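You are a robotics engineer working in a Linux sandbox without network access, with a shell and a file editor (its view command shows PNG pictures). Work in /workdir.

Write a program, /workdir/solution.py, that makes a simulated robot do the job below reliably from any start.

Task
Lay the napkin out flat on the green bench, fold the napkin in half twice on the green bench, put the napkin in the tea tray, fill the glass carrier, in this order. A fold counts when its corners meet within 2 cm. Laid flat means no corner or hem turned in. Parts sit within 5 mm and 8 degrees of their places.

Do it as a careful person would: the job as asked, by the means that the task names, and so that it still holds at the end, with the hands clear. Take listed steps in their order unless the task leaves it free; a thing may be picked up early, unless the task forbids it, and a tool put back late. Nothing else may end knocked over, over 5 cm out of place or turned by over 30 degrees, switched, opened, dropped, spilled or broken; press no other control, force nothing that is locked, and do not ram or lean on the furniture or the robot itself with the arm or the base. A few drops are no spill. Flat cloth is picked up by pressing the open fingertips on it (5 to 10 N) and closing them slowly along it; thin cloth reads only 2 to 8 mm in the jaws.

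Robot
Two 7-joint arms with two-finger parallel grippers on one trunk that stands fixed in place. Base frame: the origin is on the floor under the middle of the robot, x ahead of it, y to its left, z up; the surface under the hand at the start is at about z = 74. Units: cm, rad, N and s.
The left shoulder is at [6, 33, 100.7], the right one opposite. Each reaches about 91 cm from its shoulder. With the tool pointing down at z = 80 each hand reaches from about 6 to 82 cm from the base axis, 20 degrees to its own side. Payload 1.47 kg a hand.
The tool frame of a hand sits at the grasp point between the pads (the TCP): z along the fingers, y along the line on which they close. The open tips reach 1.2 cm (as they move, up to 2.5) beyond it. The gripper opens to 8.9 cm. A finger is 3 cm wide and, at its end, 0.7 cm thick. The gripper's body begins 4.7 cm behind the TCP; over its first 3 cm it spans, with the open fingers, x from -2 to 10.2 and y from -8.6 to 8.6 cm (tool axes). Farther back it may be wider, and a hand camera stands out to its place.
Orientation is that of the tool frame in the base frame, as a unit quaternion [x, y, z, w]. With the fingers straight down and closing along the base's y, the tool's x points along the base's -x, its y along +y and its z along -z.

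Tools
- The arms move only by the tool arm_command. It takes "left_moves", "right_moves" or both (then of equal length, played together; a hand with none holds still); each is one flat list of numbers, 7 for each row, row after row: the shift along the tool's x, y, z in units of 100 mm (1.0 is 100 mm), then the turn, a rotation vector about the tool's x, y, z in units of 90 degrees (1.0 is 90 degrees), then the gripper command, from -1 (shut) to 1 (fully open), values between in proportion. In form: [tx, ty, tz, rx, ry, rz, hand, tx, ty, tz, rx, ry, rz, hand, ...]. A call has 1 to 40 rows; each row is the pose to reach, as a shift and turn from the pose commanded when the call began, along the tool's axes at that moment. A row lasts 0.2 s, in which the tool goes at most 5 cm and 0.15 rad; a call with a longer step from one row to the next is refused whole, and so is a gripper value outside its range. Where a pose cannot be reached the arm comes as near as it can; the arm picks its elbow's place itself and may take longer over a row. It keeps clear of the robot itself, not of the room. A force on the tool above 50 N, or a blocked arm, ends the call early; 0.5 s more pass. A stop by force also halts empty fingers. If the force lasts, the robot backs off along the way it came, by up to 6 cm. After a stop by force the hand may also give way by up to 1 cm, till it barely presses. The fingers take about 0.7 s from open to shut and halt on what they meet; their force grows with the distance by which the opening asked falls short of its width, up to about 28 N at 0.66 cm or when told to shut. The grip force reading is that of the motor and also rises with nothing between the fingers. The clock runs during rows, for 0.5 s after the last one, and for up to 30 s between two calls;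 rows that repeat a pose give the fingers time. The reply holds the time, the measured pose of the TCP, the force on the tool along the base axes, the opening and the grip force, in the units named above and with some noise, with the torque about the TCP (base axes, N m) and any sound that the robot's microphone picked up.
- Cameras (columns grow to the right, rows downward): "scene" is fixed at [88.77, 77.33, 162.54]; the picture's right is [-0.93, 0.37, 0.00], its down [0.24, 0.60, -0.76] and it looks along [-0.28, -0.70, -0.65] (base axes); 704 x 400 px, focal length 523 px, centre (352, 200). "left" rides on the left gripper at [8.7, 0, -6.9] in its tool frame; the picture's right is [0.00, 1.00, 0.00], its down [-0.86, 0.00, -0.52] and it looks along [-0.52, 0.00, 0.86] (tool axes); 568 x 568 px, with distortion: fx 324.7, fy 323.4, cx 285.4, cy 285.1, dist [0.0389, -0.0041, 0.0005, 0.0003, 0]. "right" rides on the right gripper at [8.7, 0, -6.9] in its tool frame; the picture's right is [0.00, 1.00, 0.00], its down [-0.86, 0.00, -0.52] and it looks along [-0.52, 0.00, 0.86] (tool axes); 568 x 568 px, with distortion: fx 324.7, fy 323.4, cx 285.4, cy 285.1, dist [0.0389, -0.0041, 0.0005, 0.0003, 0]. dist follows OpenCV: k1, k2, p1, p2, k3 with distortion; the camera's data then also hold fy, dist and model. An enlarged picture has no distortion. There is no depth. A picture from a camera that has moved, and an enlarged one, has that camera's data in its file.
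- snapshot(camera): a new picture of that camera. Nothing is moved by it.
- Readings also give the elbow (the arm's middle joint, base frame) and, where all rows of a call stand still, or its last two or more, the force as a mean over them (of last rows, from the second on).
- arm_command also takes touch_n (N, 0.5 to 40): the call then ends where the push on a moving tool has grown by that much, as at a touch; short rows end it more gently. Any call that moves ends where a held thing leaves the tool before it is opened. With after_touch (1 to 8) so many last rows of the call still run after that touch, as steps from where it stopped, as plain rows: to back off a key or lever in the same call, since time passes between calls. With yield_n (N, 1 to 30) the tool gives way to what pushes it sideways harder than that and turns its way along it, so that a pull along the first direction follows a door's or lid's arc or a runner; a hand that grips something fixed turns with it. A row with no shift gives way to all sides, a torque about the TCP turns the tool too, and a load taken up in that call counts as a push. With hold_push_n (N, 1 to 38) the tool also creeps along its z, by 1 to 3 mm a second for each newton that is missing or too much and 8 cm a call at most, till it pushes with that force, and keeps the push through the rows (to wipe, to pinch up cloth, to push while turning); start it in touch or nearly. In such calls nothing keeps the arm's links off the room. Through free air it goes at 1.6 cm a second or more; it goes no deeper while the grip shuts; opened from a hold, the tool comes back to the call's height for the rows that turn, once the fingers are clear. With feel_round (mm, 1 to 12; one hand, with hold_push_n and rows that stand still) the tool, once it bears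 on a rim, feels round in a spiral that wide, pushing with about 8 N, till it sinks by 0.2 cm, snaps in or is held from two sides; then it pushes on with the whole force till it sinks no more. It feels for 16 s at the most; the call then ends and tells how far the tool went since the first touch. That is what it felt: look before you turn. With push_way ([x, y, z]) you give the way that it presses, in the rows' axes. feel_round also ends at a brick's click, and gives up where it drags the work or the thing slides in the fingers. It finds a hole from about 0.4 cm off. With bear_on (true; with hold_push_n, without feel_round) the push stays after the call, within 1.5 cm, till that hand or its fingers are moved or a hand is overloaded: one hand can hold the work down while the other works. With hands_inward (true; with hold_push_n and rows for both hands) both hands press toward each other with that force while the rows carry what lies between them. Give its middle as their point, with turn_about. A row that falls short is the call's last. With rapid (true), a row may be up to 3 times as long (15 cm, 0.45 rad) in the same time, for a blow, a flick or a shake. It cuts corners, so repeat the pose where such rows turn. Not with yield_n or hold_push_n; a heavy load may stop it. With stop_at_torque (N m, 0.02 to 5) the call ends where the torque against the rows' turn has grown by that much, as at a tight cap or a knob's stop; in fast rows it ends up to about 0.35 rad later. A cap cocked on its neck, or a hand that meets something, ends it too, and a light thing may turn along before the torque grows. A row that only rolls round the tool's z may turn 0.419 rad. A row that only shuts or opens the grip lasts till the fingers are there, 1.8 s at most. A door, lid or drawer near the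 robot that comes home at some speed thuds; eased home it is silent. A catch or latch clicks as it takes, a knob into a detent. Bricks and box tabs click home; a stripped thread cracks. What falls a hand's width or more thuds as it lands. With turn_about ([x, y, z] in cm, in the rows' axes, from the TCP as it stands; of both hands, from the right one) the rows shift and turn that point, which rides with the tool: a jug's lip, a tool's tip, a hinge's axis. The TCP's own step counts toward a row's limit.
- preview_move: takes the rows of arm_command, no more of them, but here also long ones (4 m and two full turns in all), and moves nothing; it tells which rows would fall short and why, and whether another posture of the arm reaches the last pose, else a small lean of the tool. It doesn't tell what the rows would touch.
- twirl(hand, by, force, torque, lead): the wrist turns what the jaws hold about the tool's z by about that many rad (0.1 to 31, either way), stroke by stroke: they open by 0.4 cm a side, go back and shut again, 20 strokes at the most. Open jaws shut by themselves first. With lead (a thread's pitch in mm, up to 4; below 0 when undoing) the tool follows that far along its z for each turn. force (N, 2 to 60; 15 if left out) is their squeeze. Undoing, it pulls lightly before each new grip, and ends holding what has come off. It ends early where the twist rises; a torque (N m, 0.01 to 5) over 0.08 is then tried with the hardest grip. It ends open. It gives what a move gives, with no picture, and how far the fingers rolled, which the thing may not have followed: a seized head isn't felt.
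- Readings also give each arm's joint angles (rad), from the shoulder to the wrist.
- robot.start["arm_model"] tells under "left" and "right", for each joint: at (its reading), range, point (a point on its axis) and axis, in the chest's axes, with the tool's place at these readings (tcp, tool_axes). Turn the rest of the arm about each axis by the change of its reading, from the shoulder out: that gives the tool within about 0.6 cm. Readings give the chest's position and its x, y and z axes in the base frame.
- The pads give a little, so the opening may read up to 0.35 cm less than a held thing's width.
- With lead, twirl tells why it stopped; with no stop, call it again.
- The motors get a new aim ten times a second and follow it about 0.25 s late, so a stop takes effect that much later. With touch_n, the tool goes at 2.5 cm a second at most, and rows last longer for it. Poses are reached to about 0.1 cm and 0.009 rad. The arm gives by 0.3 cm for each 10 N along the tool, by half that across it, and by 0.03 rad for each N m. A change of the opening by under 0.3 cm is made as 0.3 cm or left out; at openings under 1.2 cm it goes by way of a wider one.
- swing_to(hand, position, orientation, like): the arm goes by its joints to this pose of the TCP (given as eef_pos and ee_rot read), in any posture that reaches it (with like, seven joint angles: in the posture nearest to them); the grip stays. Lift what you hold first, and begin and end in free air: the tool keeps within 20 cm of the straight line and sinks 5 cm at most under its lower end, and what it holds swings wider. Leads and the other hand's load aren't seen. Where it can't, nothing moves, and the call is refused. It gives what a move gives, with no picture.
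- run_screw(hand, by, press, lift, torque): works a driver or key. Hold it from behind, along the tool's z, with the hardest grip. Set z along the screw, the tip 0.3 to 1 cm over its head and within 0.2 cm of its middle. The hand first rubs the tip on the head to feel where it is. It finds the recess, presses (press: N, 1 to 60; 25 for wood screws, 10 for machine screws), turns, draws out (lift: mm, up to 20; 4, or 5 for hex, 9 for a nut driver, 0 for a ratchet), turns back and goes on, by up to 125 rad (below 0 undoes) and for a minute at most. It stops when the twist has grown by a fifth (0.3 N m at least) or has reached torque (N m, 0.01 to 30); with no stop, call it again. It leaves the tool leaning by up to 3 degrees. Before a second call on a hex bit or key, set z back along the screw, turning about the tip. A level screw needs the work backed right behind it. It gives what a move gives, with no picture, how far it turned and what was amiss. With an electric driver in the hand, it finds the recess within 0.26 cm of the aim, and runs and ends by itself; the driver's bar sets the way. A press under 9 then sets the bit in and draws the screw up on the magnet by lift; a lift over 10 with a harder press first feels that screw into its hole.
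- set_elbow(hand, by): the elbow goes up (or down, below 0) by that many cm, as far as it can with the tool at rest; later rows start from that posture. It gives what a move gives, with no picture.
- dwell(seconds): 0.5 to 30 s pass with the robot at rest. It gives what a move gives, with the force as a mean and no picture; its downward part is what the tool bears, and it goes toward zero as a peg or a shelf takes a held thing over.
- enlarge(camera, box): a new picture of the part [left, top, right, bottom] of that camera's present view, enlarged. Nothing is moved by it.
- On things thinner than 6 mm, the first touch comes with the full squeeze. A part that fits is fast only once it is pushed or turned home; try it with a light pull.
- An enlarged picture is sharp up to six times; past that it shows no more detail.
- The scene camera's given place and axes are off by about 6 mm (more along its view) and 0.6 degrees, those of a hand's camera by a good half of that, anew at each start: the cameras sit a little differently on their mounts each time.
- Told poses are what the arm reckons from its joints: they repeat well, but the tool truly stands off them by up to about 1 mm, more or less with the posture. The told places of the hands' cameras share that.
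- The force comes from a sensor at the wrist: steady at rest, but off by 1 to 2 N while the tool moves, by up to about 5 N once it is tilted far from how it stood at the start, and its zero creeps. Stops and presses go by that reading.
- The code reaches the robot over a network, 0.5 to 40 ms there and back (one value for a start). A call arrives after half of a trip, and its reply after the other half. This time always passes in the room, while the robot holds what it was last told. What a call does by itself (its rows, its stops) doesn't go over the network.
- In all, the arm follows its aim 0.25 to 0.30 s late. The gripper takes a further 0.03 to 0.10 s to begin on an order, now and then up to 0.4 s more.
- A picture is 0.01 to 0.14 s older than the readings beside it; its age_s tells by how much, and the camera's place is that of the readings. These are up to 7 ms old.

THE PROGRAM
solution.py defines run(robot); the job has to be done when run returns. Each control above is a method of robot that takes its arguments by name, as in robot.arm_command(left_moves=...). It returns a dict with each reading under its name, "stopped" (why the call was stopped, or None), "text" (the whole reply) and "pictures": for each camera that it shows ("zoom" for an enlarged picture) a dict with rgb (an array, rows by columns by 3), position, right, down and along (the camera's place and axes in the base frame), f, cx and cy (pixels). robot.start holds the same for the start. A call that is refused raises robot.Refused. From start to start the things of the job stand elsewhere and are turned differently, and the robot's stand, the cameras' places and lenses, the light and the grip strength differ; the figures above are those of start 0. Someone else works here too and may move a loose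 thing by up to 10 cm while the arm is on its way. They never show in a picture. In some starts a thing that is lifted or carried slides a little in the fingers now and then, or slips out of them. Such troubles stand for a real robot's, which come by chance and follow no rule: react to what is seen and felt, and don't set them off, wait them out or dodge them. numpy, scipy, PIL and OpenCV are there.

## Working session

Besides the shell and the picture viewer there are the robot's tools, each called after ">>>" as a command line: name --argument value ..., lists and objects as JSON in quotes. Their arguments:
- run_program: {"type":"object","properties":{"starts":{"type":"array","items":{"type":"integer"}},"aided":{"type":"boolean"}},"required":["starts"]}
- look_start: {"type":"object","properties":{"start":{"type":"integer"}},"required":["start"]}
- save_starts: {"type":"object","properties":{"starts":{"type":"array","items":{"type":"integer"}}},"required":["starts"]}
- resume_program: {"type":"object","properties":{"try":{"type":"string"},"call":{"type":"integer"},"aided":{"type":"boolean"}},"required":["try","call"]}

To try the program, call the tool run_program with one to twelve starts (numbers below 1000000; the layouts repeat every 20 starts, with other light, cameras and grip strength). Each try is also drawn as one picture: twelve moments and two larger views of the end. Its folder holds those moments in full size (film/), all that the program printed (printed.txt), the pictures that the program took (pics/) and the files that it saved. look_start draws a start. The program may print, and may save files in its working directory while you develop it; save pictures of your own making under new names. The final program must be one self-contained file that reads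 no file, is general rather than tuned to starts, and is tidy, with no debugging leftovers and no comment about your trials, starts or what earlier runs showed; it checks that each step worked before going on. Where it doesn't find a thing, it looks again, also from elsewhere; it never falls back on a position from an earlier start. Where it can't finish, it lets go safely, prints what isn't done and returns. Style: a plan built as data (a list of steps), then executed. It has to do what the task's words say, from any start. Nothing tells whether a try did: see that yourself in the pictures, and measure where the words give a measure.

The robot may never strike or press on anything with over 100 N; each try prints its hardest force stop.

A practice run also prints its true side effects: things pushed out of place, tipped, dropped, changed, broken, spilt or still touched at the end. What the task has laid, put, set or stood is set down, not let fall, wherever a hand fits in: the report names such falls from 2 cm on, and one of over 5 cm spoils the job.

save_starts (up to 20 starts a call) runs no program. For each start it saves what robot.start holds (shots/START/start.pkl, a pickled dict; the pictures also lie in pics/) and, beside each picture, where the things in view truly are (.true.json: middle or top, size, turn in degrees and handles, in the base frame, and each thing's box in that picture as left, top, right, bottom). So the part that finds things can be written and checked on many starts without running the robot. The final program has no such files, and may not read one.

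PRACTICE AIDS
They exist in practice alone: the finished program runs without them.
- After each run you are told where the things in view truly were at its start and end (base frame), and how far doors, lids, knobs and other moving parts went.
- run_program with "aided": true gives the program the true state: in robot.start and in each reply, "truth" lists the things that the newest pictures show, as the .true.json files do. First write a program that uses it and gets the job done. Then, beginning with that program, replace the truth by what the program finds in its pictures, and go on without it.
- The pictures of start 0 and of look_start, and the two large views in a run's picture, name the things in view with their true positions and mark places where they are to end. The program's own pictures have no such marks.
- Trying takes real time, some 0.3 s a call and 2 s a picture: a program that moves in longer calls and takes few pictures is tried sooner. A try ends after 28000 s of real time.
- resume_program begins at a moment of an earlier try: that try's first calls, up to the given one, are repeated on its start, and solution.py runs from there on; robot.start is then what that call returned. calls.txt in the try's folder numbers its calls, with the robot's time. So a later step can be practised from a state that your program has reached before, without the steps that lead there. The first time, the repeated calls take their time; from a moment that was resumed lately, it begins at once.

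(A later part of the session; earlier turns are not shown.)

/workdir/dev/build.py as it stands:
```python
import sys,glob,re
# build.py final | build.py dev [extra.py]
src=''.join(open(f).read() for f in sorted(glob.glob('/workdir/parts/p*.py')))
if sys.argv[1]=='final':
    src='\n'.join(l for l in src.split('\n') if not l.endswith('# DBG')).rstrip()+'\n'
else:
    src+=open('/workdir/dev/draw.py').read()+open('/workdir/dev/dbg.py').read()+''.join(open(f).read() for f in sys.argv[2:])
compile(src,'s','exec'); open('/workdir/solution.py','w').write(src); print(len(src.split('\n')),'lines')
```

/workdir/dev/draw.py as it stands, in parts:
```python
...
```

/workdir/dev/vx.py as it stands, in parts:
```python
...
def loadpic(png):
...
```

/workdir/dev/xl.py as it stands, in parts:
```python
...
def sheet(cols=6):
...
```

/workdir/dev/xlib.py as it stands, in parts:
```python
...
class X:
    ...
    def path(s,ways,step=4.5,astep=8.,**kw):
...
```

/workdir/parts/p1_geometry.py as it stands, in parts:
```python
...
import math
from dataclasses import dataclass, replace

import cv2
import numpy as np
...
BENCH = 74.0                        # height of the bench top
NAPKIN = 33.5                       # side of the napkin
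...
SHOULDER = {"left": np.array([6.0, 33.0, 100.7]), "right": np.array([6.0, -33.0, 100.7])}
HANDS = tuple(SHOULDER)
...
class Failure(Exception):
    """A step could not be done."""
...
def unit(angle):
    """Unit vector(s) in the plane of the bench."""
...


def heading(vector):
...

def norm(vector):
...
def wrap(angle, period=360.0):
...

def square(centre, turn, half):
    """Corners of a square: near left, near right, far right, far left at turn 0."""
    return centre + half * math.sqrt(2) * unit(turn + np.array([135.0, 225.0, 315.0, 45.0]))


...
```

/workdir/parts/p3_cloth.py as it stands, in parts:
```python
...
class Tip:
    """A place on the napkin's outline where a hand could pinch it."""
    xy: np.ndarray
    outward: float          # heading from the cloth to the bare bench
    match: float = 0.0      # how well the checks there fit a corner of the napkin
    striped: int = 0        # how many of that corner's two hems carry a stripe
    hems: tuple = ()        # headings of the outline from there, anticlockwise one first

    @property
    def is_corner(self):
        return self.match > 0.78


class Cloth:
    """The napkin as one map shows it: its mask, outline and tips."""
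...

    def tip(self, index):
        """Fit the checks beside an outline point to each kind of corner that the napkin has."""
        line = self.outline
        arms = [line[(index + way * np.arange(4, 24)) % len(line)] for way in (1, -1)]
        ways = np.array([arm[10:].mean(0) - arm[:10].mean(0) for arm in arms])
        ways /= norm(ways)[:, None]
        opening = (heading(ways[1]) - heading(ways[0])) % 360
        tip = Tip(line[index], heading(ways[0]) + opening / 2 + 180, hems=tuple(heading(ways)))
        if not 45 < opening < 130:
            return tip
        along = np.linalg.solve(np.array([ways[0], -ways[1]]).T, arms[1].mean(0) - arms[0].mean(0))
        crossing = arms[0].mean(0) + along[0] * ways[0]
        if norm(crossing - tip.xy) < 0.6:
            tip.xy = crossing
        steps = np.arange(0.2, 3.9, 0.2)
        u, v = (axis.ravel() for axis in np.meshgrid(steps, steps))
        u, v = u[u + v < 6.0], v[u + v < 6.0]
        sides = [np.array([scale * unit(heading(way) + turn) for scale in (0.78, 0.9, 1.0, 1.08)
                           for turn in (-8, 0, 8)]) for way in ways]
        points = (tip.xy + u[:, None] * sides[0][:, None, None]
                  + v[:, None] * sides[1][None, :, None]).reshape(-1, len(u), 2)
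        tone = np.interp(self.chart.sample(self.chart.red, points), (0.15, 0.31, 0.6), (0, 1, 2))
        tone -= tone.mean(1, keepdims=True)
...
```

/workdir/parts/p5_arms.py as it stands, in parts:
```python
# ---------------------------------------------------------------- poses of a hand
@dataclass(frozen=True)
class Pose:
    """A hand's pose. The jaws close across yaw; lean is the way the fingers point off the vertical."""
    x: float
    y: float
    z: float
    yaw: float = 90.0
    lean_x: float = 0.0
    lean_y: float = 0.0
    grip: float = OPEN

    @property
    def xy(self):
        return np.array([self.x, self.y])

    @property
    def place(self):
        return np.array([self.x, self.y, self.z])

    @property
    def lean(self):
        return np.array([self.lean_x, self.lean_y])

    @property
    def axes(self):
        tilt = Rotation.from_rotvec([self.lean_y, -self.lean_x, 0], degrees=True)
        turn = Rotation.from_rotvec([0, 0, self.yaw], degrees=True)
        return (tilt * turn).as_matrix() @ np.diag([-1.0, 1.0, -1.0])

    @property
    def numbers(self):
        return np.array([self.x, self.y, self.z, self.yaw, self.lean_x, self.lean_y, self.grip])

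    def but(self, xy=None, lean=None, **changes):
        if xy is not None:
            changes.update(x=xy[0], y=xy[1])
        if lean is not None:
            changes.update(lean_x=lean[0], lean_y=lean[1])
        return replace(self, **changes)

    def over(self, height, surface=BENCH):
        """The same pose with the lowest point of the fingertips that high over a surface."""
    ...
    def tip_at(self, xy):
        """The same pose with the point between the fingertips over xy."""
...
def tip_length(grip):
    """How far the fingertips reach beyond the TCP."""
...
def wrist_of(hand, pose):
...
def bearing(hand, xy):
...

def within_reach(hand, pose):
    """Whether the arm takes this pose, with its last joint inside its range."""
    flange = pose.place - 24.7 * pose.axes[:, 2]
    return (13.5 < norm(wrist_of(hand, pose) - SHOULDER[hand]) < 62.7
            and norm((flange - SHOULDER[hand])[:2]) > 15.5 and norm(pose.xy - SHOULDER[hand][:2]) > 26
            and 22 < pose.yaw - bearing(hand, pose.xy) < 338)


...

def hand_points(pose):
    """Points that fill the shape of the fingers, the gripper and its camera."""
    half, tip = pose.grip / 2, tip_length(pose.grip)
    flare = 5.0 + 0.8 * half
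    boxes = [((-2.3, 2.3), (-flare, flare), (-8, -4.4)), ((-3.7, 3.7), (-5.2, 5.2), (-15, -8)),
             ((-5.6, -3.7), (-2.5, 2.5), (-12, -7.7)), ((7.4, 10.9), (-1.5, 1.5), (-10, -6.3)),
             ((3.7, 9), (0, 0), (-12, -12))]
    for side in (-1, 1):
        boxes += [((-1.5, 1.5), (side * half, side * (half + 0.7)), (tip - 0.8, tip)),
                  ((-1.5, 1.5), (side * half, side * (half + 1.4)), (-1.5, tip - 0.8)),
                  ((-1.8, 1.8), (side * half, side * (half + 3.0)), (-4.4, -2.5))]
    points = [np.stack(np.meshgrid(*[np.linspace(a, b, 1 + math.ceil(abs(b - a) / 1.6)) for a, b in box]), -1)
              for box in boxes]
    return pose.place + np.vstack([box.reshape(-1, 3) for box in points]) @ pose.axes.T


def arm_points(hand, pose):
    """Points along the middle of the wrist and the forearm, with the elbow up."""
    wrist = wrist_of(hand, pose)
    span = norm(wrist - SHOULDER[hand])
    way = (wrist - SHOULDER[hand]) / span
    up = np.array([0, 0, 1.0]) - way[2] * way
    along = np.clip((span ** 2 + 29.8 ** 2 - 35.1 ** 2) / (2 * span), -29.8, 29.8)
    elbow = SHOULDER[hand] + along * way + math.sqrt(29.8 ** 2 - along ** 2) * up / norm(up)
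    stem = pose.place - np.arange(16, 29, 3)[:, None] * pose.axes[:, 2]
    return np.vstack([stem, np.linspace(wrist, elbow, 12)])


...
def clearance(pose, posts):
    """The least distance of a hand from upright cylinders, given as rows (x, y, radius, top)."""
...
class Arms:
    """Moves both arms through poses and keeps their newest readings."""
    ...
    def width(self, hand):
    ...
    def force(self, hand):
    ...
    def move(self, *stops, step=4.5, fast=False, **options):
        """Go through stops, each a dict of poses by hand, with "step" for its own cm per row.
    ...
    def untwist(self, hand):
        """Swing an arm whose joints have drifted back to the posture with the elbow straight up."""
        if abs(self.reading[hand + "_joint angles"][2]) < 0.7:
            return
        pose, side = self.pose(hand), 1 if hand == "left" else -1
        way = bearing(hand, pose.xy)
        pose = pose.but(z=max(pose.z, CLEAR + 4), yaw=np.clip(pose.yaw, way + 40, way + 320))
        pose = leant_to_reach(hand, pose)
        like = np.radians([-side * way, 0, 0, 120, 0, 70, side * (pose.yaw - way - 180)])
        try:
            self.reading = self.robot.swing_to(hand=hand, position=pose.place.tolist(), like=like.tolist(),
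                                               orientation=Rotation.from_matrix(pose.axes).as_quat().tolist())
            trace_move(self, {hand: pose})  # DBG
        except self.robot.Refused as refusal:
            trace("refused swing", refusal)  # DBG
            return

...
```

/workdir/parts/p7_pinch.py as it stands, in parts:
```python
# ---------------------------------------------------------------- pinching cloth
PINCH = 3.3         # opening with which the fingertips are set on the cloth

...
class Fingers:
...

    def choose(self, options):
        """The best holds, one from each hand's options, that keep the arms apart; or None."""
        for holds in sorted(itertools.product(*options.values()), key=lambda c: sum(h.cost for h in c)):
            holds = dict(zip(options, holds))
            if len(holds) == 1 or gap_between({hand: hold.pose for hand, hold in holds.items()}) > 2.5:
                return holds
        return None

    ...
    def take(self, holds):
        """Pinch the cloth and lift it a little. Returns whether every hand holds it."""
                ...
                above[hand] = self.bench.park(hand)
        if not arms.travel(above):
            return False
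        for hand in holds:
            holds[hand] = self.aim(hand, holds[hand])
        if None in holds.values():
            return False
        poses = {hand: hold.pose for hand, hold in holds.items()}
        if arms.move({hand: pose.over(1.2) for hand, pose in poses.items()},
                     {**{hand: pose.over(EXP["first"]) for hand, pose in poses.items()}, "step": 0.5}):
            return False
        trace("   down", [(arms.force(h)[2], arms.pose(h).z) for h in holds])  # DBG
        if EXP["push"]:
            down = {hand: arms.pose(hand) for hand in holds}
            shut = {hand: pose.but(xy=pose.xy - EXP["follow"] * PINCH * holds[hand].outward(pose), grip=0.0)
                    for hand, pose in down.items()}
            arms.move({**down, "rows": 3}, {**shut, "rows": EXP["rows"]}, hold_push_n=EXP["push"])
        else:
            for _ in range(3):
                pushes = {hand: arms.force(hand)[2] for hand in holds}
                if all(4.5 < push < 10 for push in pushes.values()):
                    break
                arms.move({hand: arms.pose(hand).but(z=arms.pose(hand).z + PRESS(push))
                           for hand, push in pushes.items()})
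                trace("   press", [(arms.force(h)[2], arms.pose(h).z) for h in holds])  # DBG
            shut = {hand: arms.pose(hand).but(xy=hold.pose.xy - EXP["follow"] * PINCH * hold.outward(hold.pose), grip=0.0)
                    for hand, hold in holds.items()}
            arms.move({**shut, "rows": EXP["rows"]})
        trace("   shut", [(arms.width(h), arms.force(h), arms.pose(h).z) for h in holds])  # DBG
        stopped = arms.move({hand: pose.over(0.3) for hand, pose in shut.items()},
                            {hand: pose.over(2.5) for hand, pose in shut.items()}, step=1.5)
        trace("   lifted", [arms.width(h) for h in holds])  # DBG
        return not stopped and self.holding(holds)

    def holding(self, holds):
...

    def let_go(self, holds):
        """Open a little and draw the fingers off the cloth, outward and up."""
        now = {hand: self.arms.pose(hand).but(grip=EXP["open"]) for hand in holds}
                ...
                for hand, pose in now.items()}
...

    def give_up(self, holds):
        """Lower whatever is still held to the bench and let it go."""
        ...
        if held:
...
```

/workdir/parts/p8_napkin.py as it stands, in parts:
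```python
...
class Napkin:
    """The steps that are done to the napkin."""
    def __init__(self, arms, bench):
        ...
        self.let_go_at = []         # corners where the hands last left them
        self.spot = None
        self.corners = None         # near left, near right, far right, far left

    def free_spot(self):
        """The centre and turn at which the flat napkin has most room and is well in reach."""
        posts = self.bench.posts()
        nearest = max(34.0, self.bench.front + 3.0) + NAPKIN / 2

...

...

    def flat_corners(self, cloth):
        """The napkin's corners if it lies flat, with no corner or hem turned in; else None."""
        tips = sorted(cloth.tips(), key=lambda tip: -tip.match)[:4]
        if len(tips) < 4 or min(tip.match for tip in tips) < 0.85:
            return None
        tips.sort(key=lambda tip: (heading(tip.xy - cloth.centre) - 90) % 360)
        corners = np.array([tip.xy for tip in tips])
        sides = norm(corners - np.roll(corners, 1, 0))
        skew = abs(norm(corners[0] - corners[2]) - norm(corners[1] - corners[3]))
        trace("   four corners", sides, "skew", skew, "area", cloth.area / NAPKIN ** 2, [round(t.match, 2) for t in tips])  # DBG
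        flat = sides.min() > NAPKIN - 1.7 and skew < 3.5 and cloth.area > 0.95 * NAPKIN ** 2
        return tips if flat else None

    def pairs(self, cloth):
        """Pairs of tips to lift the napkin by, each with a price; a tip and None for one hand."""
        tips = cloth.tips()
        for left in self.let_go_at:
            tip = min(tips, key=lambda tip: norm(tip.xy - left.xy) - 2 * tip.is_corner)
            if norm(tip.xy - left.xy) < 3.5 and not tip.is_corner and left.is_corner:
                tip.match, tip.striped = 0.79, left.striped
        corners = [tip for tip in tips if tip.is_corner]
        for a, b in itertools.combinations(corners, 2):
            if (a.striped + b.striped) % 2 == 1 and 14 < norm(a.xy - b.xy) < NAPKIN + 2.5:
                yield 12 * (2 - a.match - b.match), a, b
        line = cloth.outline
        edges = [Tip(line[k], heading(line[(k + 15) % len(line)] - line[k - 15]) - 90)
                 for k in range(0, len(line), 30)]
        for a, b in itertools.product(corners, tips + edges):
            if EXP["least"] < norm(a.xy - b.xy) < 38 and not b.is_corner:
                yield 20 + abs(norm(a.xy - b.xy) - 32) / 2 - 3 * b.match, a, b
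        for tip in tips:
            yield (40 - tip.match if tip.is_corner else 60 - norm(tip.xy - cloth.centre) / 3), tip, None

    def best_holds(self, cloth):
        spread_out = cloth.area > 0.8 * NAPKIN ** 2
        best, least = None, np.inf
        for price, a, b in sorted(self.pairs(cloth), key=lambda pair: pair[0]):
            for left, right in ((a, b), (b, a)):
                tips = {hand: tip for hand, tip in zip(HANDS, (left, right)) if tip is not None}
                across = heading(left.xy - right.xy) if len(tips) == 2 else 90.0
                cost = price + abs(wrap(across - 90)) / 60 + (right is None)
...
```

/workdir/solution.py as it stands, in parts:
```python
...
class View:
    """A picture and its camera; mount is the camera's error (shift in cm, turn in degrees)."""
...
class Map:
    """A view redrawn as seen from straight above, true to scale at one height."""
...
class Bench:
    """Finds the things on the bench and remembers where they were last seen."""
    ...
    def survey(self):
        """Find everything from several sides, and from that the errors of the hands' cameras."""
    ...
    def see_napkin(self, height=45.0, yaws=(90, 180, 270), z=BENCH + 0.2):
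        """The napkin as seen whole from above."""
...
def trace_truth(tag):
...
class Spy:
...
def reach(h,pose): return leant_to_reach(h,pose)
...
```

```bash
cd /workdir; python3 - <<'E'
s=open('parts/p5_arms.py').read()
a=s.index('def within_reach'); b=s.index('def hand_points')
s=s[:a]+'''def elbow_of(hand, wrist):
    """The place of the elbow when it stands straight up between shoulder and wrist."""
    span = norm(wrist - SHOULDER[hand])
    way = (wrist - SHOULDER[hand]) / span
    up = np.array([0, 0, 1.0]) - way[2] * way
    along = np.clip((span ** 2 + 29.8 ** 2 - 35.1 ** 2) / (2 * span), -29.8, 29.8)
    return SHOULDER[hand] + along * way + math.sqrt(29.8 ** 2 - along ** 2) * up / norm(up)


def within_reach(hand, pose):
    """Whether the arm takes this pose, with the wrist bent and the last joint inside its range."""
    wrist = wrist_of(hand, pose)
    forearm = wrist - elbow_of(hand, wrist)
    return (14 < norm(wrist - SHOULDER[hand]) < 62.7 and forearm @ pose.axes[:, 2] < 0.9 * norm(forearm)
            and norm((wrist - SHOULDER[hand])[:2]) > 10 and norm(pose.xy - SHOULDER[hand][:2]) > 24
            and 22 < pose.yaw - bearing(hand, pose.xy) < 338)


def leant_to_reach(hand, pose):
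    """The pose with as much outward lean added as the arm needs to reach it."""
    for extra in range(0, 60, 2):
        leant = pose.but(lean=pose.lean + extra * unit(bearing(hand, pose.xy)))
        if norm(wrist_of(hand, leant) - SHOULDER[hand]) < 61.5 or norm(leant.lean) > 52:
            break
    return leant


def tips_pose(hand, xy, height, yaw, grip=0.0, lean=(0, 0)):
    """The pose that has the fingertips this high over xy, leaning outward if the reach asks for it."""
    for extra in range(0, 60, 2):
        pose = Pose(0, 0, 0, yaw, *(lean + extra * unit(bearing(hand, xy))), grip).over(height).tip_at(xy)
        if norm(wrist_of(hand, pose) - SHOULDER[hand]) < 61.5 or norm(pose.lean) > 52:
            break
    return pose


'''+s[b:]
a=s.index('    span = norm(wrist - SHOULDER[hand])',s.index('def arm_points')); b=s.index('    stem = pose.place')
s=s[:a]+s[b:]
s=s.replace("np.linspace(wrist, elbow, 12)","np.linspace(wrist, elbow_of(hand, wrist), 12)")
s=s.replace('''        if abs(self.reading[hand + "_joint angles"][2]) < 0.7:
            return
''','''        joints = self.reading[hand + "_joint angles"]
        if abs(joints[2]) < 0.7 and abs(joints[4]) < 1.4 and joints[5] > 0:
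            return
''')
s=s.replace('''    @property
    def axes(self):
        tilt = Rotation.from_rotvec([self.lean_y, -self.lean_x, 0], degrees=True)
        turn = Rotation.from_rotvec([0, 0, self.yaw], degrees=True)
        return (tilt * turn).as_matrix() @ np.diag([-1.0, 1.0, -1.0])
''','''    @cached_property
    def axes(self):
        tilt = cv2.Rodrigues(np.radians([self.lean_y, -self.lean_x, 0.0]))[0]
        cos, sin = unit(self.yaw)
        return tilt @ np.array([[-cos, -sin, 0], [-sin, cos, 0], [0, 0, -1]])

    @property
    def tip(self):
        """The point between the fingertips."""
        return self.place + tip_length(self.grip) * self.axes[:, 2]
''')
open('parts/p5_arms.py','w').write(s)
s=open('parts/p1_geometry.py').read()
s=s.replace("from dataclasses import dataclass, replace\n","from dataclasses import dataclass, replace\nfrom functools import cached_property\n")
s=s.replace('''def square(centre''','''def crossing(point_a, way_a, point_b, way_b):
    """Where two lines in the plane meet."""
    return point_a + way_a * np.linalg.solve(np.array([way_a, -way_b]).T, point_b - point_a)[0]


def square(centre''')
open('parts/p1_geometry.py','w').write(s)

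s=open('parts/p3_cloth.py').read()
s=s.replace('''        along = np.linalg.solve(np.array([ways[0], -ways[1]]).T, arms[1].mean(0) - arms[0].mean(0))
        crossing = arms[0].mean(0) + along[0] * ways[0]
        if norm(crossing - tip.xy) < 0.6:
            tip.xy = crossing
''','''        point = crossing(arms[0].mean(0), ways[0], arms[1].mean(0), ways[1])
        if norm(point - tip.xy) < 0.6:
            tip.xy = point
''')
s=s.replace('''    hems: tuple = ()        # headings of the outline from there, anticlockwise one first
''','''    hems: tuple = ()        # headings of the outline from there, anticlockwise one first
    missing: float = 0.0    # how far the cloth stays short of the point where those hems would meet
''')
s=s.replace('''    def tip(self, index):''','''    def corners(self):
        """Where the hems of a spread-out napkin meet or would meet, anticlockwise from near left."""
        line, tips, corners = self.outline, self.tips(), []
        box = cv2.boxPoints(cv2.minAreaRect(line.astype(np.float32)))
        for way in sorted(heading(box - box.mean(0)), key=lambda way: (way - 90) % 360):
            index = (line @ unit(way)).argmax()
            arms = [line[(index + side * np.arange(45, 125)) % len(line)] for side in (1, -1)]
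            ways = np.array([arm[40:].mean(0) - arm[:40].mean(0) for arm in arms])
            point = crossing(arms[0].mean(0), ways[0], arms[1].mean(0), ways[1])
            tip = min(tips, key=lambda tip: norm(tip.xy - point) - 2 * tip.match, default=None)
            missing = max(0.0, (point - line[index]) @ unit(way))
            if tip is None or (not tip.is_corner and missing > 1.0) or norm(tip.xy - point) > 3:
                tip = Tip(line[norm(line - point).argmin()], way)
            corners.append(replace(tip, outward=way, hems=tuple(heading(ways)), missing=missing))
        return corners

    def tip(self, index):''')
open('parts/p3_cloth.py','w').write(s)

s=open('parts/p7_pinch.py').read()
a=s.index('PINCH = 3.3'); b=s.index('    def choose(self')
s=s[:a]+'''

@dataclass
class Hold:
    """How a hand takes a tip of the napkin."""
    tip: Tip
    pose: Pose
    side: int       # the outer finger lies at the heading yaw + 90 * side
    cost: float

    @property
    def way(self):
        return self.pose.yaw + 90 * self.side


class Fingers:
    """Pinches a pleat at the napkin's edge, and lets it go again."""

    def __init__(self, arms, bench):
        self.arms, self.bench = arms, bench

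    def options(self, hand, tip, outward, leeway):
        """The best ways for a hand to pinch a tip, with the jaws closing about along outward."""
        posts, rough = self.bench.posts(), []
        for turn, side, lean in itertools.product(range(-leeway, leeway + 1, 15), (1, -1),
                                                  (0, 10, -10, 20, -20, 30, -30, 40, -40)):
            way = outward + turn
            yaw = bearing(hand, tip.xy) + (way - 90 * side - bearing(hand, tip.xy)) % 360
            aside = -1.8 * (unit(tip.outward) @ unit(yaw)) * unit(yaw)
            pose = Pose(0, 0, 0, yaw, *(lean * unit(yaw)), EXP["pinch"]).over(0)
            pose = pose.tip_at(tip.xy + aside - (EXP["inner"] - EXP["pinch"] / 2) * unit(way))
            if within_reach(hand, pose) and within_reach(hand, pose.but(z=pose.z + 6)):
                cost = abs(turn) / 30 + abs(lean) / 25 + abs(yaw - self.arms.pose(hand).yaw) / 300
                rough.append(Hold(tip, pose, side, cost))
        holds = []
        for hold in sorted(rough, key=lambda hold: hold.cost)[:40]:
            room = clearance(hold.pose, posts)
            if room > 0.3:
                holds.append(replace(hold, cost=hold.cost + 2 * max(0.0, 1.2 - room)))
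            if len(holds) == 8:
                break
        return holds

'''+s[b:]
a=s.index('        if arms.move({hand: pose.over(1.2)'); b=s.index('        trace("   shut"')
s=s[:a]+'''        if arms.move({hand: pose.over(1.2) for hand, pose in poses.items()},
                     {**{hand: pose.over(0) for hand, pose in poses.items()}, "step": 0.5}):
            return False
        down = {hand: arms.pose(hand) for hand in holds}
        shut = {hand: pose.but(xy=pose.xy - pose.grip / 2 * unit(holds[hand].way), grip=0.0)
                for hand, pose in down.items()}
        arms.move({**down, "rows": 3}, {**shut, "rows": EXP["rows"]}, hold_push_n=EXP["push"])
'''+s[b:]
a=s.index('    def let_go(self'); b=s.index('    def give_up')
s=s[:a]+'''    def let_go(self, hands, way, height=0.35):
        """Open, and sweep the pleats flat toward a heading with the rear fingers."""
        now = {hand: self.arms.pose(hand).but(grip=EXP["open"]).over(height) for hand in hands}
        away = {hand: pose.but(xy=pose.xy + EXP["sweep"] * unit(way)) for hand, pose in now.items()}
        self.arms.move({**now, "rows": 3}, {**away, "step": 1.0},
                       {hand: pose.but(z=pose.z + 5) for hand, pose in away.items()})

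'''+s[b:]
open('parts/p7_pinch.py','w').write(s)

s=open('parts/p8_napkin.py').read()
a=s.index('    def flat_corners')
s=s[:a]+'''    def flat_corners(self, cloth):
        """The napkin's corners if it lies flat, with no corner or hem turned in; else None."""
        if cloth.area < 0.85 * NAPKIN ** 2:
            return None
        tips = cloth.corners()
        corners = np.array([tip.xy for tip in tips])
        sides = norm(corners - np.roll(corners, 1, 0))
        skew = abs(norm(corners[0] - corners[2]) - norm(corners[1] - corners[3]))
        trace("   four corners", sides, "skew", skew, "area", cloth.area / NAPKIN ** 2, [(t.match, t.missing) for t in tips])  # DBG
        flat = (sides.min() > NAPKIN - 1.5 and skew < 3.5 and cloth.area > 0.96 * NAPKIN ** 2
                and all(tip.missing < 1.0 for tip in tips))
        return tips if flat else None

    def pairs(self, cloth):
        """Pairs of tips to lift the napkin by, each with a price; a tip and None for one hand."""
        tips = cloth.tips()
        if cloth.area > 0.72 * NAPKIN ** 2:
            corners = cloth.corners()
            for a, b in zip(corners, np.roll(corners, 1)):
                yield 4 * (2 - a.match - b.match) + 1.5 * max(0.0, 32.5 - norm(a.xy - b.xy)), a, b
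        for left in self.let_go_at:
            tip = min(tips, key=lambda tip: norm(tip.xy - left.xy) - 2 * tip.is_corner)
            if norm(tip.xy - left.xy) < 3.5 and not tip.is_corner and left.is_corner:
                tip.match, tip.striped = 0.79, left.striped
        corners = [tip for tip in tips if tip.is_corner]
        for a, b in itertools.combinations(corners, 2):
            if (a.striped + b.striped) % 2 == 1 and 23 < norm(a.xy - b.xy) < NAPKIN + 2.5:
                yield 3 + 12 * (2 - a.match - b.match) + max(0.0, 32 - norm(a.xy - b.xy)) / 2, a, b
        line = cloth.outline
        edges = [Tip(line[k], heading(line[(k + 15) % len(line)] - line[k - 15]) - 90)
                 for k in range(0, len(line), 30)]
        for a, b in itertools.product(corners, tips + edges):
            if 24 < norm(a.xy - b.xy) < 38 and not b.is_corner:
                yield 20 + abs(norm(a.xy - b.xy) - 32) / 2 - 3 * b.match, a, b
        for tip in tips:
            yield (40 - tip.match if tip.is_corner else 60 - norm(tip.xy - cloth.centre) / 3), tip, None

    def hanging_yaw(self, hold, across):
        """The yaw at which a hand's jaws close along the drag once the napkin is turned to face it."""
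        turn = self.spot[1]
        if across is None:
            return turn + 180 + 90 * hold.side
        return turn + 90 + 180 * round((hold.pose.yaw - across) / 180)

    def best_holds(self, cloth):
        """The cheapest way to lift the napkin that the arms can reach."""
        best, least = None, np.inf
        for price, a, b in sorted(self.pairs(cloth), key=lambda pair: pair[0]):
            for left, right in ((a, b), (b, a)):
                tips = {hand: tip for hand, tip in zip(HANDS, (left, right)) if tip is not None}
                across, cost = None, price + (right is None)
                if len(tips) == 2:
                    across = 90 + wrap(heading(left.xy - right.xy) - 90)
                    turned_over = (cloth.centre - left.xy) @ unit(across - 90) < 0
                    cost += abs(across - 90) / 60 + (0 if turned_over else 3)
                cost += sum(3 for tip in tips.values() for missed in self.missed if norm(tip.xy - missed) < 3)
                if cost >= least or (across is not None and abs(across - 90) > 125):
                    continue
                options = {}
                for hand, tip in tips.items():
                    outward, leeway = tip.outward, 30
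                    if tip.hems and 65 < (tip.hems[1] - tip.hems[0]) % 360 < 125:   # close along a hem
                        hem = min(tip.hems, key=lambda hem: abs(wrap(hem - (across or 90) - 90, 180)))
                        outward, leeway = hem + 180, 15
                    options[hand] = [hold for hold in self.fingers.options(hand, tip, outward, leeway)
                                     if 45 < self.hanging_yaw(hold, across) < 315]
                holds = self.fingers.choose(options)
                if holds and cost + sum(hold.cost for hold in holds.values()) < least:
                    best, least = (holds, across), cost + sum(hold.cost for hold in holds.values())
        if best is None:
            raise Failure("no part of the napkin is in reach")
        trace("holds", least, best[1], {h: (k.tip.xy, round(k.tip.match, 2), k.tip.striped, k.pose.numbers[3:6].round(), k.side) for h, k in best[0].items()})  # DBG
        return best

    def lay_flat(self):
        """Lift the napkin by the best corners in sight and drag it down onto the bench, till it is flat."""
        self.spot = self.free_spot()
        for _ in range(EXP["tries"]):
            cloth = self.bench.see_napkin()
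            self.corners = self.flat_corners(cloth)
            if self.corners is not None:
                trace("FLAT")  # DBG
                if EXP["stop"]:  # DBG
                    return
            if DBG["t"] > EXP["until"]: break  # DBG
            holds, across = self.best_holds(cloth)
            if not self.fingers.take(holds):
                self.missed += [hold.tip.xy for hand, hold in holds.items() if not self.fingers.holding([hand])]
                self.fingers.give_up(holds)
            elif not self.lay(holds, across):
                self.fingers.give_up(holds)
        raise Failure("the napkin did not come to lie flat")

    def lay(self, holds, across):
        """Let the held napkin hang, draw it taut, and drag it down toward the robot."""
        arms, two = self.arms, len(holds) == 2
        centre, turn = self.spot
        tips = np.array([arms.pose(hand).tip[:2] for hand in holds])
        by_hem = two and all(hold.tip.is_corner or hold.tip.missing for hold in holds.values())
        end = centre - (NAPKIN / 2 - 3.4) * unit(turn)
        drop = 34.0 if by_hem else 39.0 if two else 48.0
        span = min(norm(tips[0] - tips[-1]) - 1.0, 27.0) if two else 0.0
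        yaws = {hand: self.hanging_yaw(hold, across) for hand, hold in holds.items()}

        def poses(middle, height, line=turn + 90, yaws=yaws):
            return {hand: tips_pose(hand, middle + (span if hand == "left" else -span) / 2 * unit(line),
                                    height, yaws[hand]) for hand in holds}

        run = next((run for run in range(int(drop) + 11, 30, -1) if all(
            within_reach(*entry) for entry in poses(end + run * unit(turn), drop).items())), 30)
        top = end + run * unit(turn)
        rise = [{hand: leant_to_reach(hand, arms.pose(hand).over(12)) for hand in holds}]
        for share in (0.33, 0.66, 1):
            def part(start, goal):
                return start + share * (goal - start)
            rise.append(poses(part(tips.mean(0), top), min(drop, part(18, 1.4 * drop)),
                              part(across or 90, turn + 90),
                              {hand: part(holds[hand].pose.yaw, yaws[hand]) for hand in holds}))
        if arms.move(*rise) or not self.fingers.holding(holds):
            return False
        if two:
            span = 40.0
            arms.move({hand: arms.pose(hand).but(xy=arms.pose(hand).xy + 8 * side * unit(turn + 90))
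                       for hand, side in zip(HANDS, (1, -1))}, step=1.0, touch_n=2.5)
            taut = norm(arms.pose("left").tip - arms.pose("right").tip)
            span = min(taut - EXP["slack"], 31.5)
            trace("   taut", taut, run, [arms.force(h) for h in HANDS], [arms.width(h) for h in HANDS])  # DBG
            if not self.fingers.holding(holds):
                return False
        trace_truth("   hung")  # DBG
        slope = [{**poses(top - share * (run - 1.5) * unit(turn), 1 + (drop - 1) * (1 - share ** EXP["bow"])),
                  "step": EXP["speed"]} for share in np.linspace(0, 1, 9)]
        stopped = arms.move(*slope, {**poses(end, 0.4), "step": 1.0})
        trace_truth("   laid %s" % [arms.pose(h).tip[:2].round(1) for h in holds])  # DBG
        if stopped or not self.fingers.holding(holds):
            return False
        self.let_go_at = [replace(hold.tip, xy=arms.pose(hand).xy - 2 * unit(turn))
                          for hand, hold in holds.items()]
        self.missed = []
        self.fingers.let_go(holds, turn + 180, EXP["height"])
        self.bench.napkin = centre
        return True

'''
s=s.replace("        self.spot = None\n","        self.missed = []            # where a pinch came up empty\n        self.spot = None\n")
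s=s.replace("nearest = max(34.0,","nearest = max(33.0,")
open('parts/p8_napkin.py','w').write(s)
E
cat > dev/x1.py <<'E'
import os
EXP=dict(pinch=3.6,inner=3.6,rows=6,push=7,open=3.0,sweep=5.5,height=0.35,slack=0.6,bow=1.4,speed=3.0,tries=8,stop=False,until=150)
def run(robot):
    v=int(os.getcwd().split('start')[-1]); robot=Spy(robot)
    EXP.update([dict(),dict(pinch=3.4,inner=3.9),dict(pinch=4.4,inner=3.7),dict(pinch=3.4,inner=5.1,sweep=7)][v%4])
    trace(EXP)
    arms=Arms(robot); bench=Bench(arms); nap=Napkin(arms,bench)
    try:
        bench.survey()
        nap.lay_flat(); trace('FLAT')
    except Failure as e: trace('FAIL',e)
E
python3 dev/build.py dev dev/x1.py
cat > dev/t3.py <<'E'
exec(open('/workdir/solution.py').read())
import pickle,sys,json
sys.path.insert(0,'/workdir/dev'); from vx import loadpic
os.chdir('/workdir/viz')
trace=lambda *a:print(*a)
print([ (x,[within_reach('right',Pose(x,-33,77,90,l)) for l in (0,10,20)]) for x in (28,30,33,36,40)])
class R: pass
r=R(); r.start=pickle.load(open('/workdir/shots/4/start.pkl','rb'))
arms=Arms(r); b=Bench(arms); b.tray=np.array([48.7,-57.6,-6]); b.carrier=np.array([56.2,4.8,-34]); b.glasses=[np.array(g) for g in ([30.8,-2.6],[33.7,9.2],[40.4,.6],[42.4,9.8])]; b.front=25.3
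n=Napkin(arms,b); t=_time.time(); n.spot=n.free_spot(); print(n.spot,_time.time()-t)
import glob
for f in sorted(glob.glob('/workdir/runs/013_start4/pics/*right.png'))[4:]:
    p=loadpic(f)
    if p['position'][2]<115: continue
    c=Cloth(Map(View(p),np.array([50,-25]),28,BENCH+.2)); t=_time.time(); n.flat_corners(c); n.best_holds(c); print(f[-14:],'%.1f s'%(_time.time()-t))
E
python3 dev/t3.py 2>&1 | sed 's/np.float64//g; s/array//g' | cut -c1-250
```

```text
1146 lines
[(28, [np.False_, np.False_, np.False_]), (30, [np.False_, np.False_, np.False_]), (33, [np.True_, np.False_, np.False_]), (36, [np.True_, np.False_, np.False_]), (40, [np.True_, np.False_, np.False_])]
(([ 49.75, -24.35]), (0.0)) 0.06642389297485352
holds 39.27652739879934 None {'right': (([ 37.22, -30.54]), (0.94), 1, ([65.,  0.,  0.]), 1)}
/019_right.png 0.1 s
holds 22.95744379786925 158.53802262946675 {'left': (([ 46.04, -16.5 ]), 0.0, 0, ([185.,  -0.,  -0.]), -1), 'right': (([ 75.42, -28.05]), (0.92), 1, ([144.,  -0.,   0.]), -1)}
/033_right.png 0.8 s
holds 6.398370981667997 87.55848338044359 {'left': (([33.  , -6.97]), (0.6), 1, ([78.,  2., 10.]), 1), 'right': (([ 31.55, -41.06]), (0.79), 1, ([79.,  0.,  0.]), 1)}
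/055_right.png 0.5 s
   four corners [32.33 34.39 33.17 33.08] skew 0.6915017076712147 area 0.9787124081087103 [((0.769972733249752), (0.41855935938687044)), ((0.8050446132022818), (0.27364707055784127)), ((0.9344477146698271), 0.0), ((0.9503698063229978), (0.23782106609
holds 1.2145859165977368 94.91899254280759 {'left': (([63.33, -4.9 ]), (0.95), 2, ([100.,  -0.,   0.]), -1), 'right': (([ 66.17, -37.86]), (0.93), 1, ([101.,  -0.,   0.]), -1)}
/073_right.png 0.1 s
   four corners [32.1  34.01 31.9  33.14] skew 0.01359122077279551 area 0.9738828246825576 [((0.7898602005501691), (0.3447904961778088)), ((0.7533671654481655), (0.11006078439671801)), ((0.92349086342665), 0.0), ((0.9593369311904036), (0.354879576855
holds 1.2240323123893107 94.54741709958995 {'left': (([64.07, -4.84]), (0.96), 2, ([101.,  -0.,   0.]), -1), 'right': (([ 66.7 , -37.87]), (0.92), 0, ([103.,  -0.,   0.]), -1)}
/087_right.png 0.1 s
   four corners [33.9  33.26 32.53 33.58] skew 0.0057061939992095745 area 0.982561817776788 [((0.9219421894546345), (0.3350958382772985)), ((0.7913855713974945), 0.0), ((0.9086596621362174), 0.0), ((0.9623995498092456), (0.47500981589438585))]
holds 2.0053598325124526 85.71926174692908 {'left': (([66.97, -9.46]), (0.96), 2, ([ 94.,   1., -20.]), -1), 'right': (([ 64.46, -42.95]), (0.91), 0, ([92., -0.,  0.]), -1)}
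/104_right.png 0.3 s
```

```bash
cd /workdir; python3 - <<'E'
s=open('parts/p7_pinch.py').read()
s=s.replace('''        now = {hand: self.arms.pose(hand).but(grip=EXP["open"]).over(height) for hand in hands}
''','''        now = {hand: self.arms.pose(hand) for hand in hands}
        now = {hand: tips_pose(hand, pose.tip[:2], height, pose.yaw, EXP["open"], 10 * unit(way))
               for hand, pose in now.items()}
''')
open('parts/p7_pinch.py','w').write(s)
E
python3 dev/build.py dev dev/x1.py
cat > dev/sheet.py <<'E'
import glob,sys,cv2,numpy as np
# sheet.py run starts(comma) n scale [tag] [first]
run,starts,n,sc=sys.argv[1],sys.argv[2].split(','),int(sys.argv[3]),float(sys.argv[4]); tag=sys.argv[5] if len(sys.argv)>5 else 'top'; first=int(sys.argv[6]) if len(sys.argv)>6 else 1
rows=[]; W=int(560*sc)
for s in starts:
    fs=sorted(glob.glob(f'/workdir/runs/{run}_start{s}/d*_{tag}*.jpg'))[first:][:n]
    ims=[cv2.resize(cv2.imread(f),(W,W),interpolation=cv2.INTER_AREA) for f in fs]
    ims+=[np.zeros((W,W,3),np.uint8)]*(n-len(ims)); r=np.hstack(ims); cv2.putText(r,str(s),(3,16),0,0.6,(0,255,255),2); rows.append(r)
cv2.imwrite('/workdir/viz/a.jpg',np.vstack(rows))
E
```

```text
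1148 lines
```

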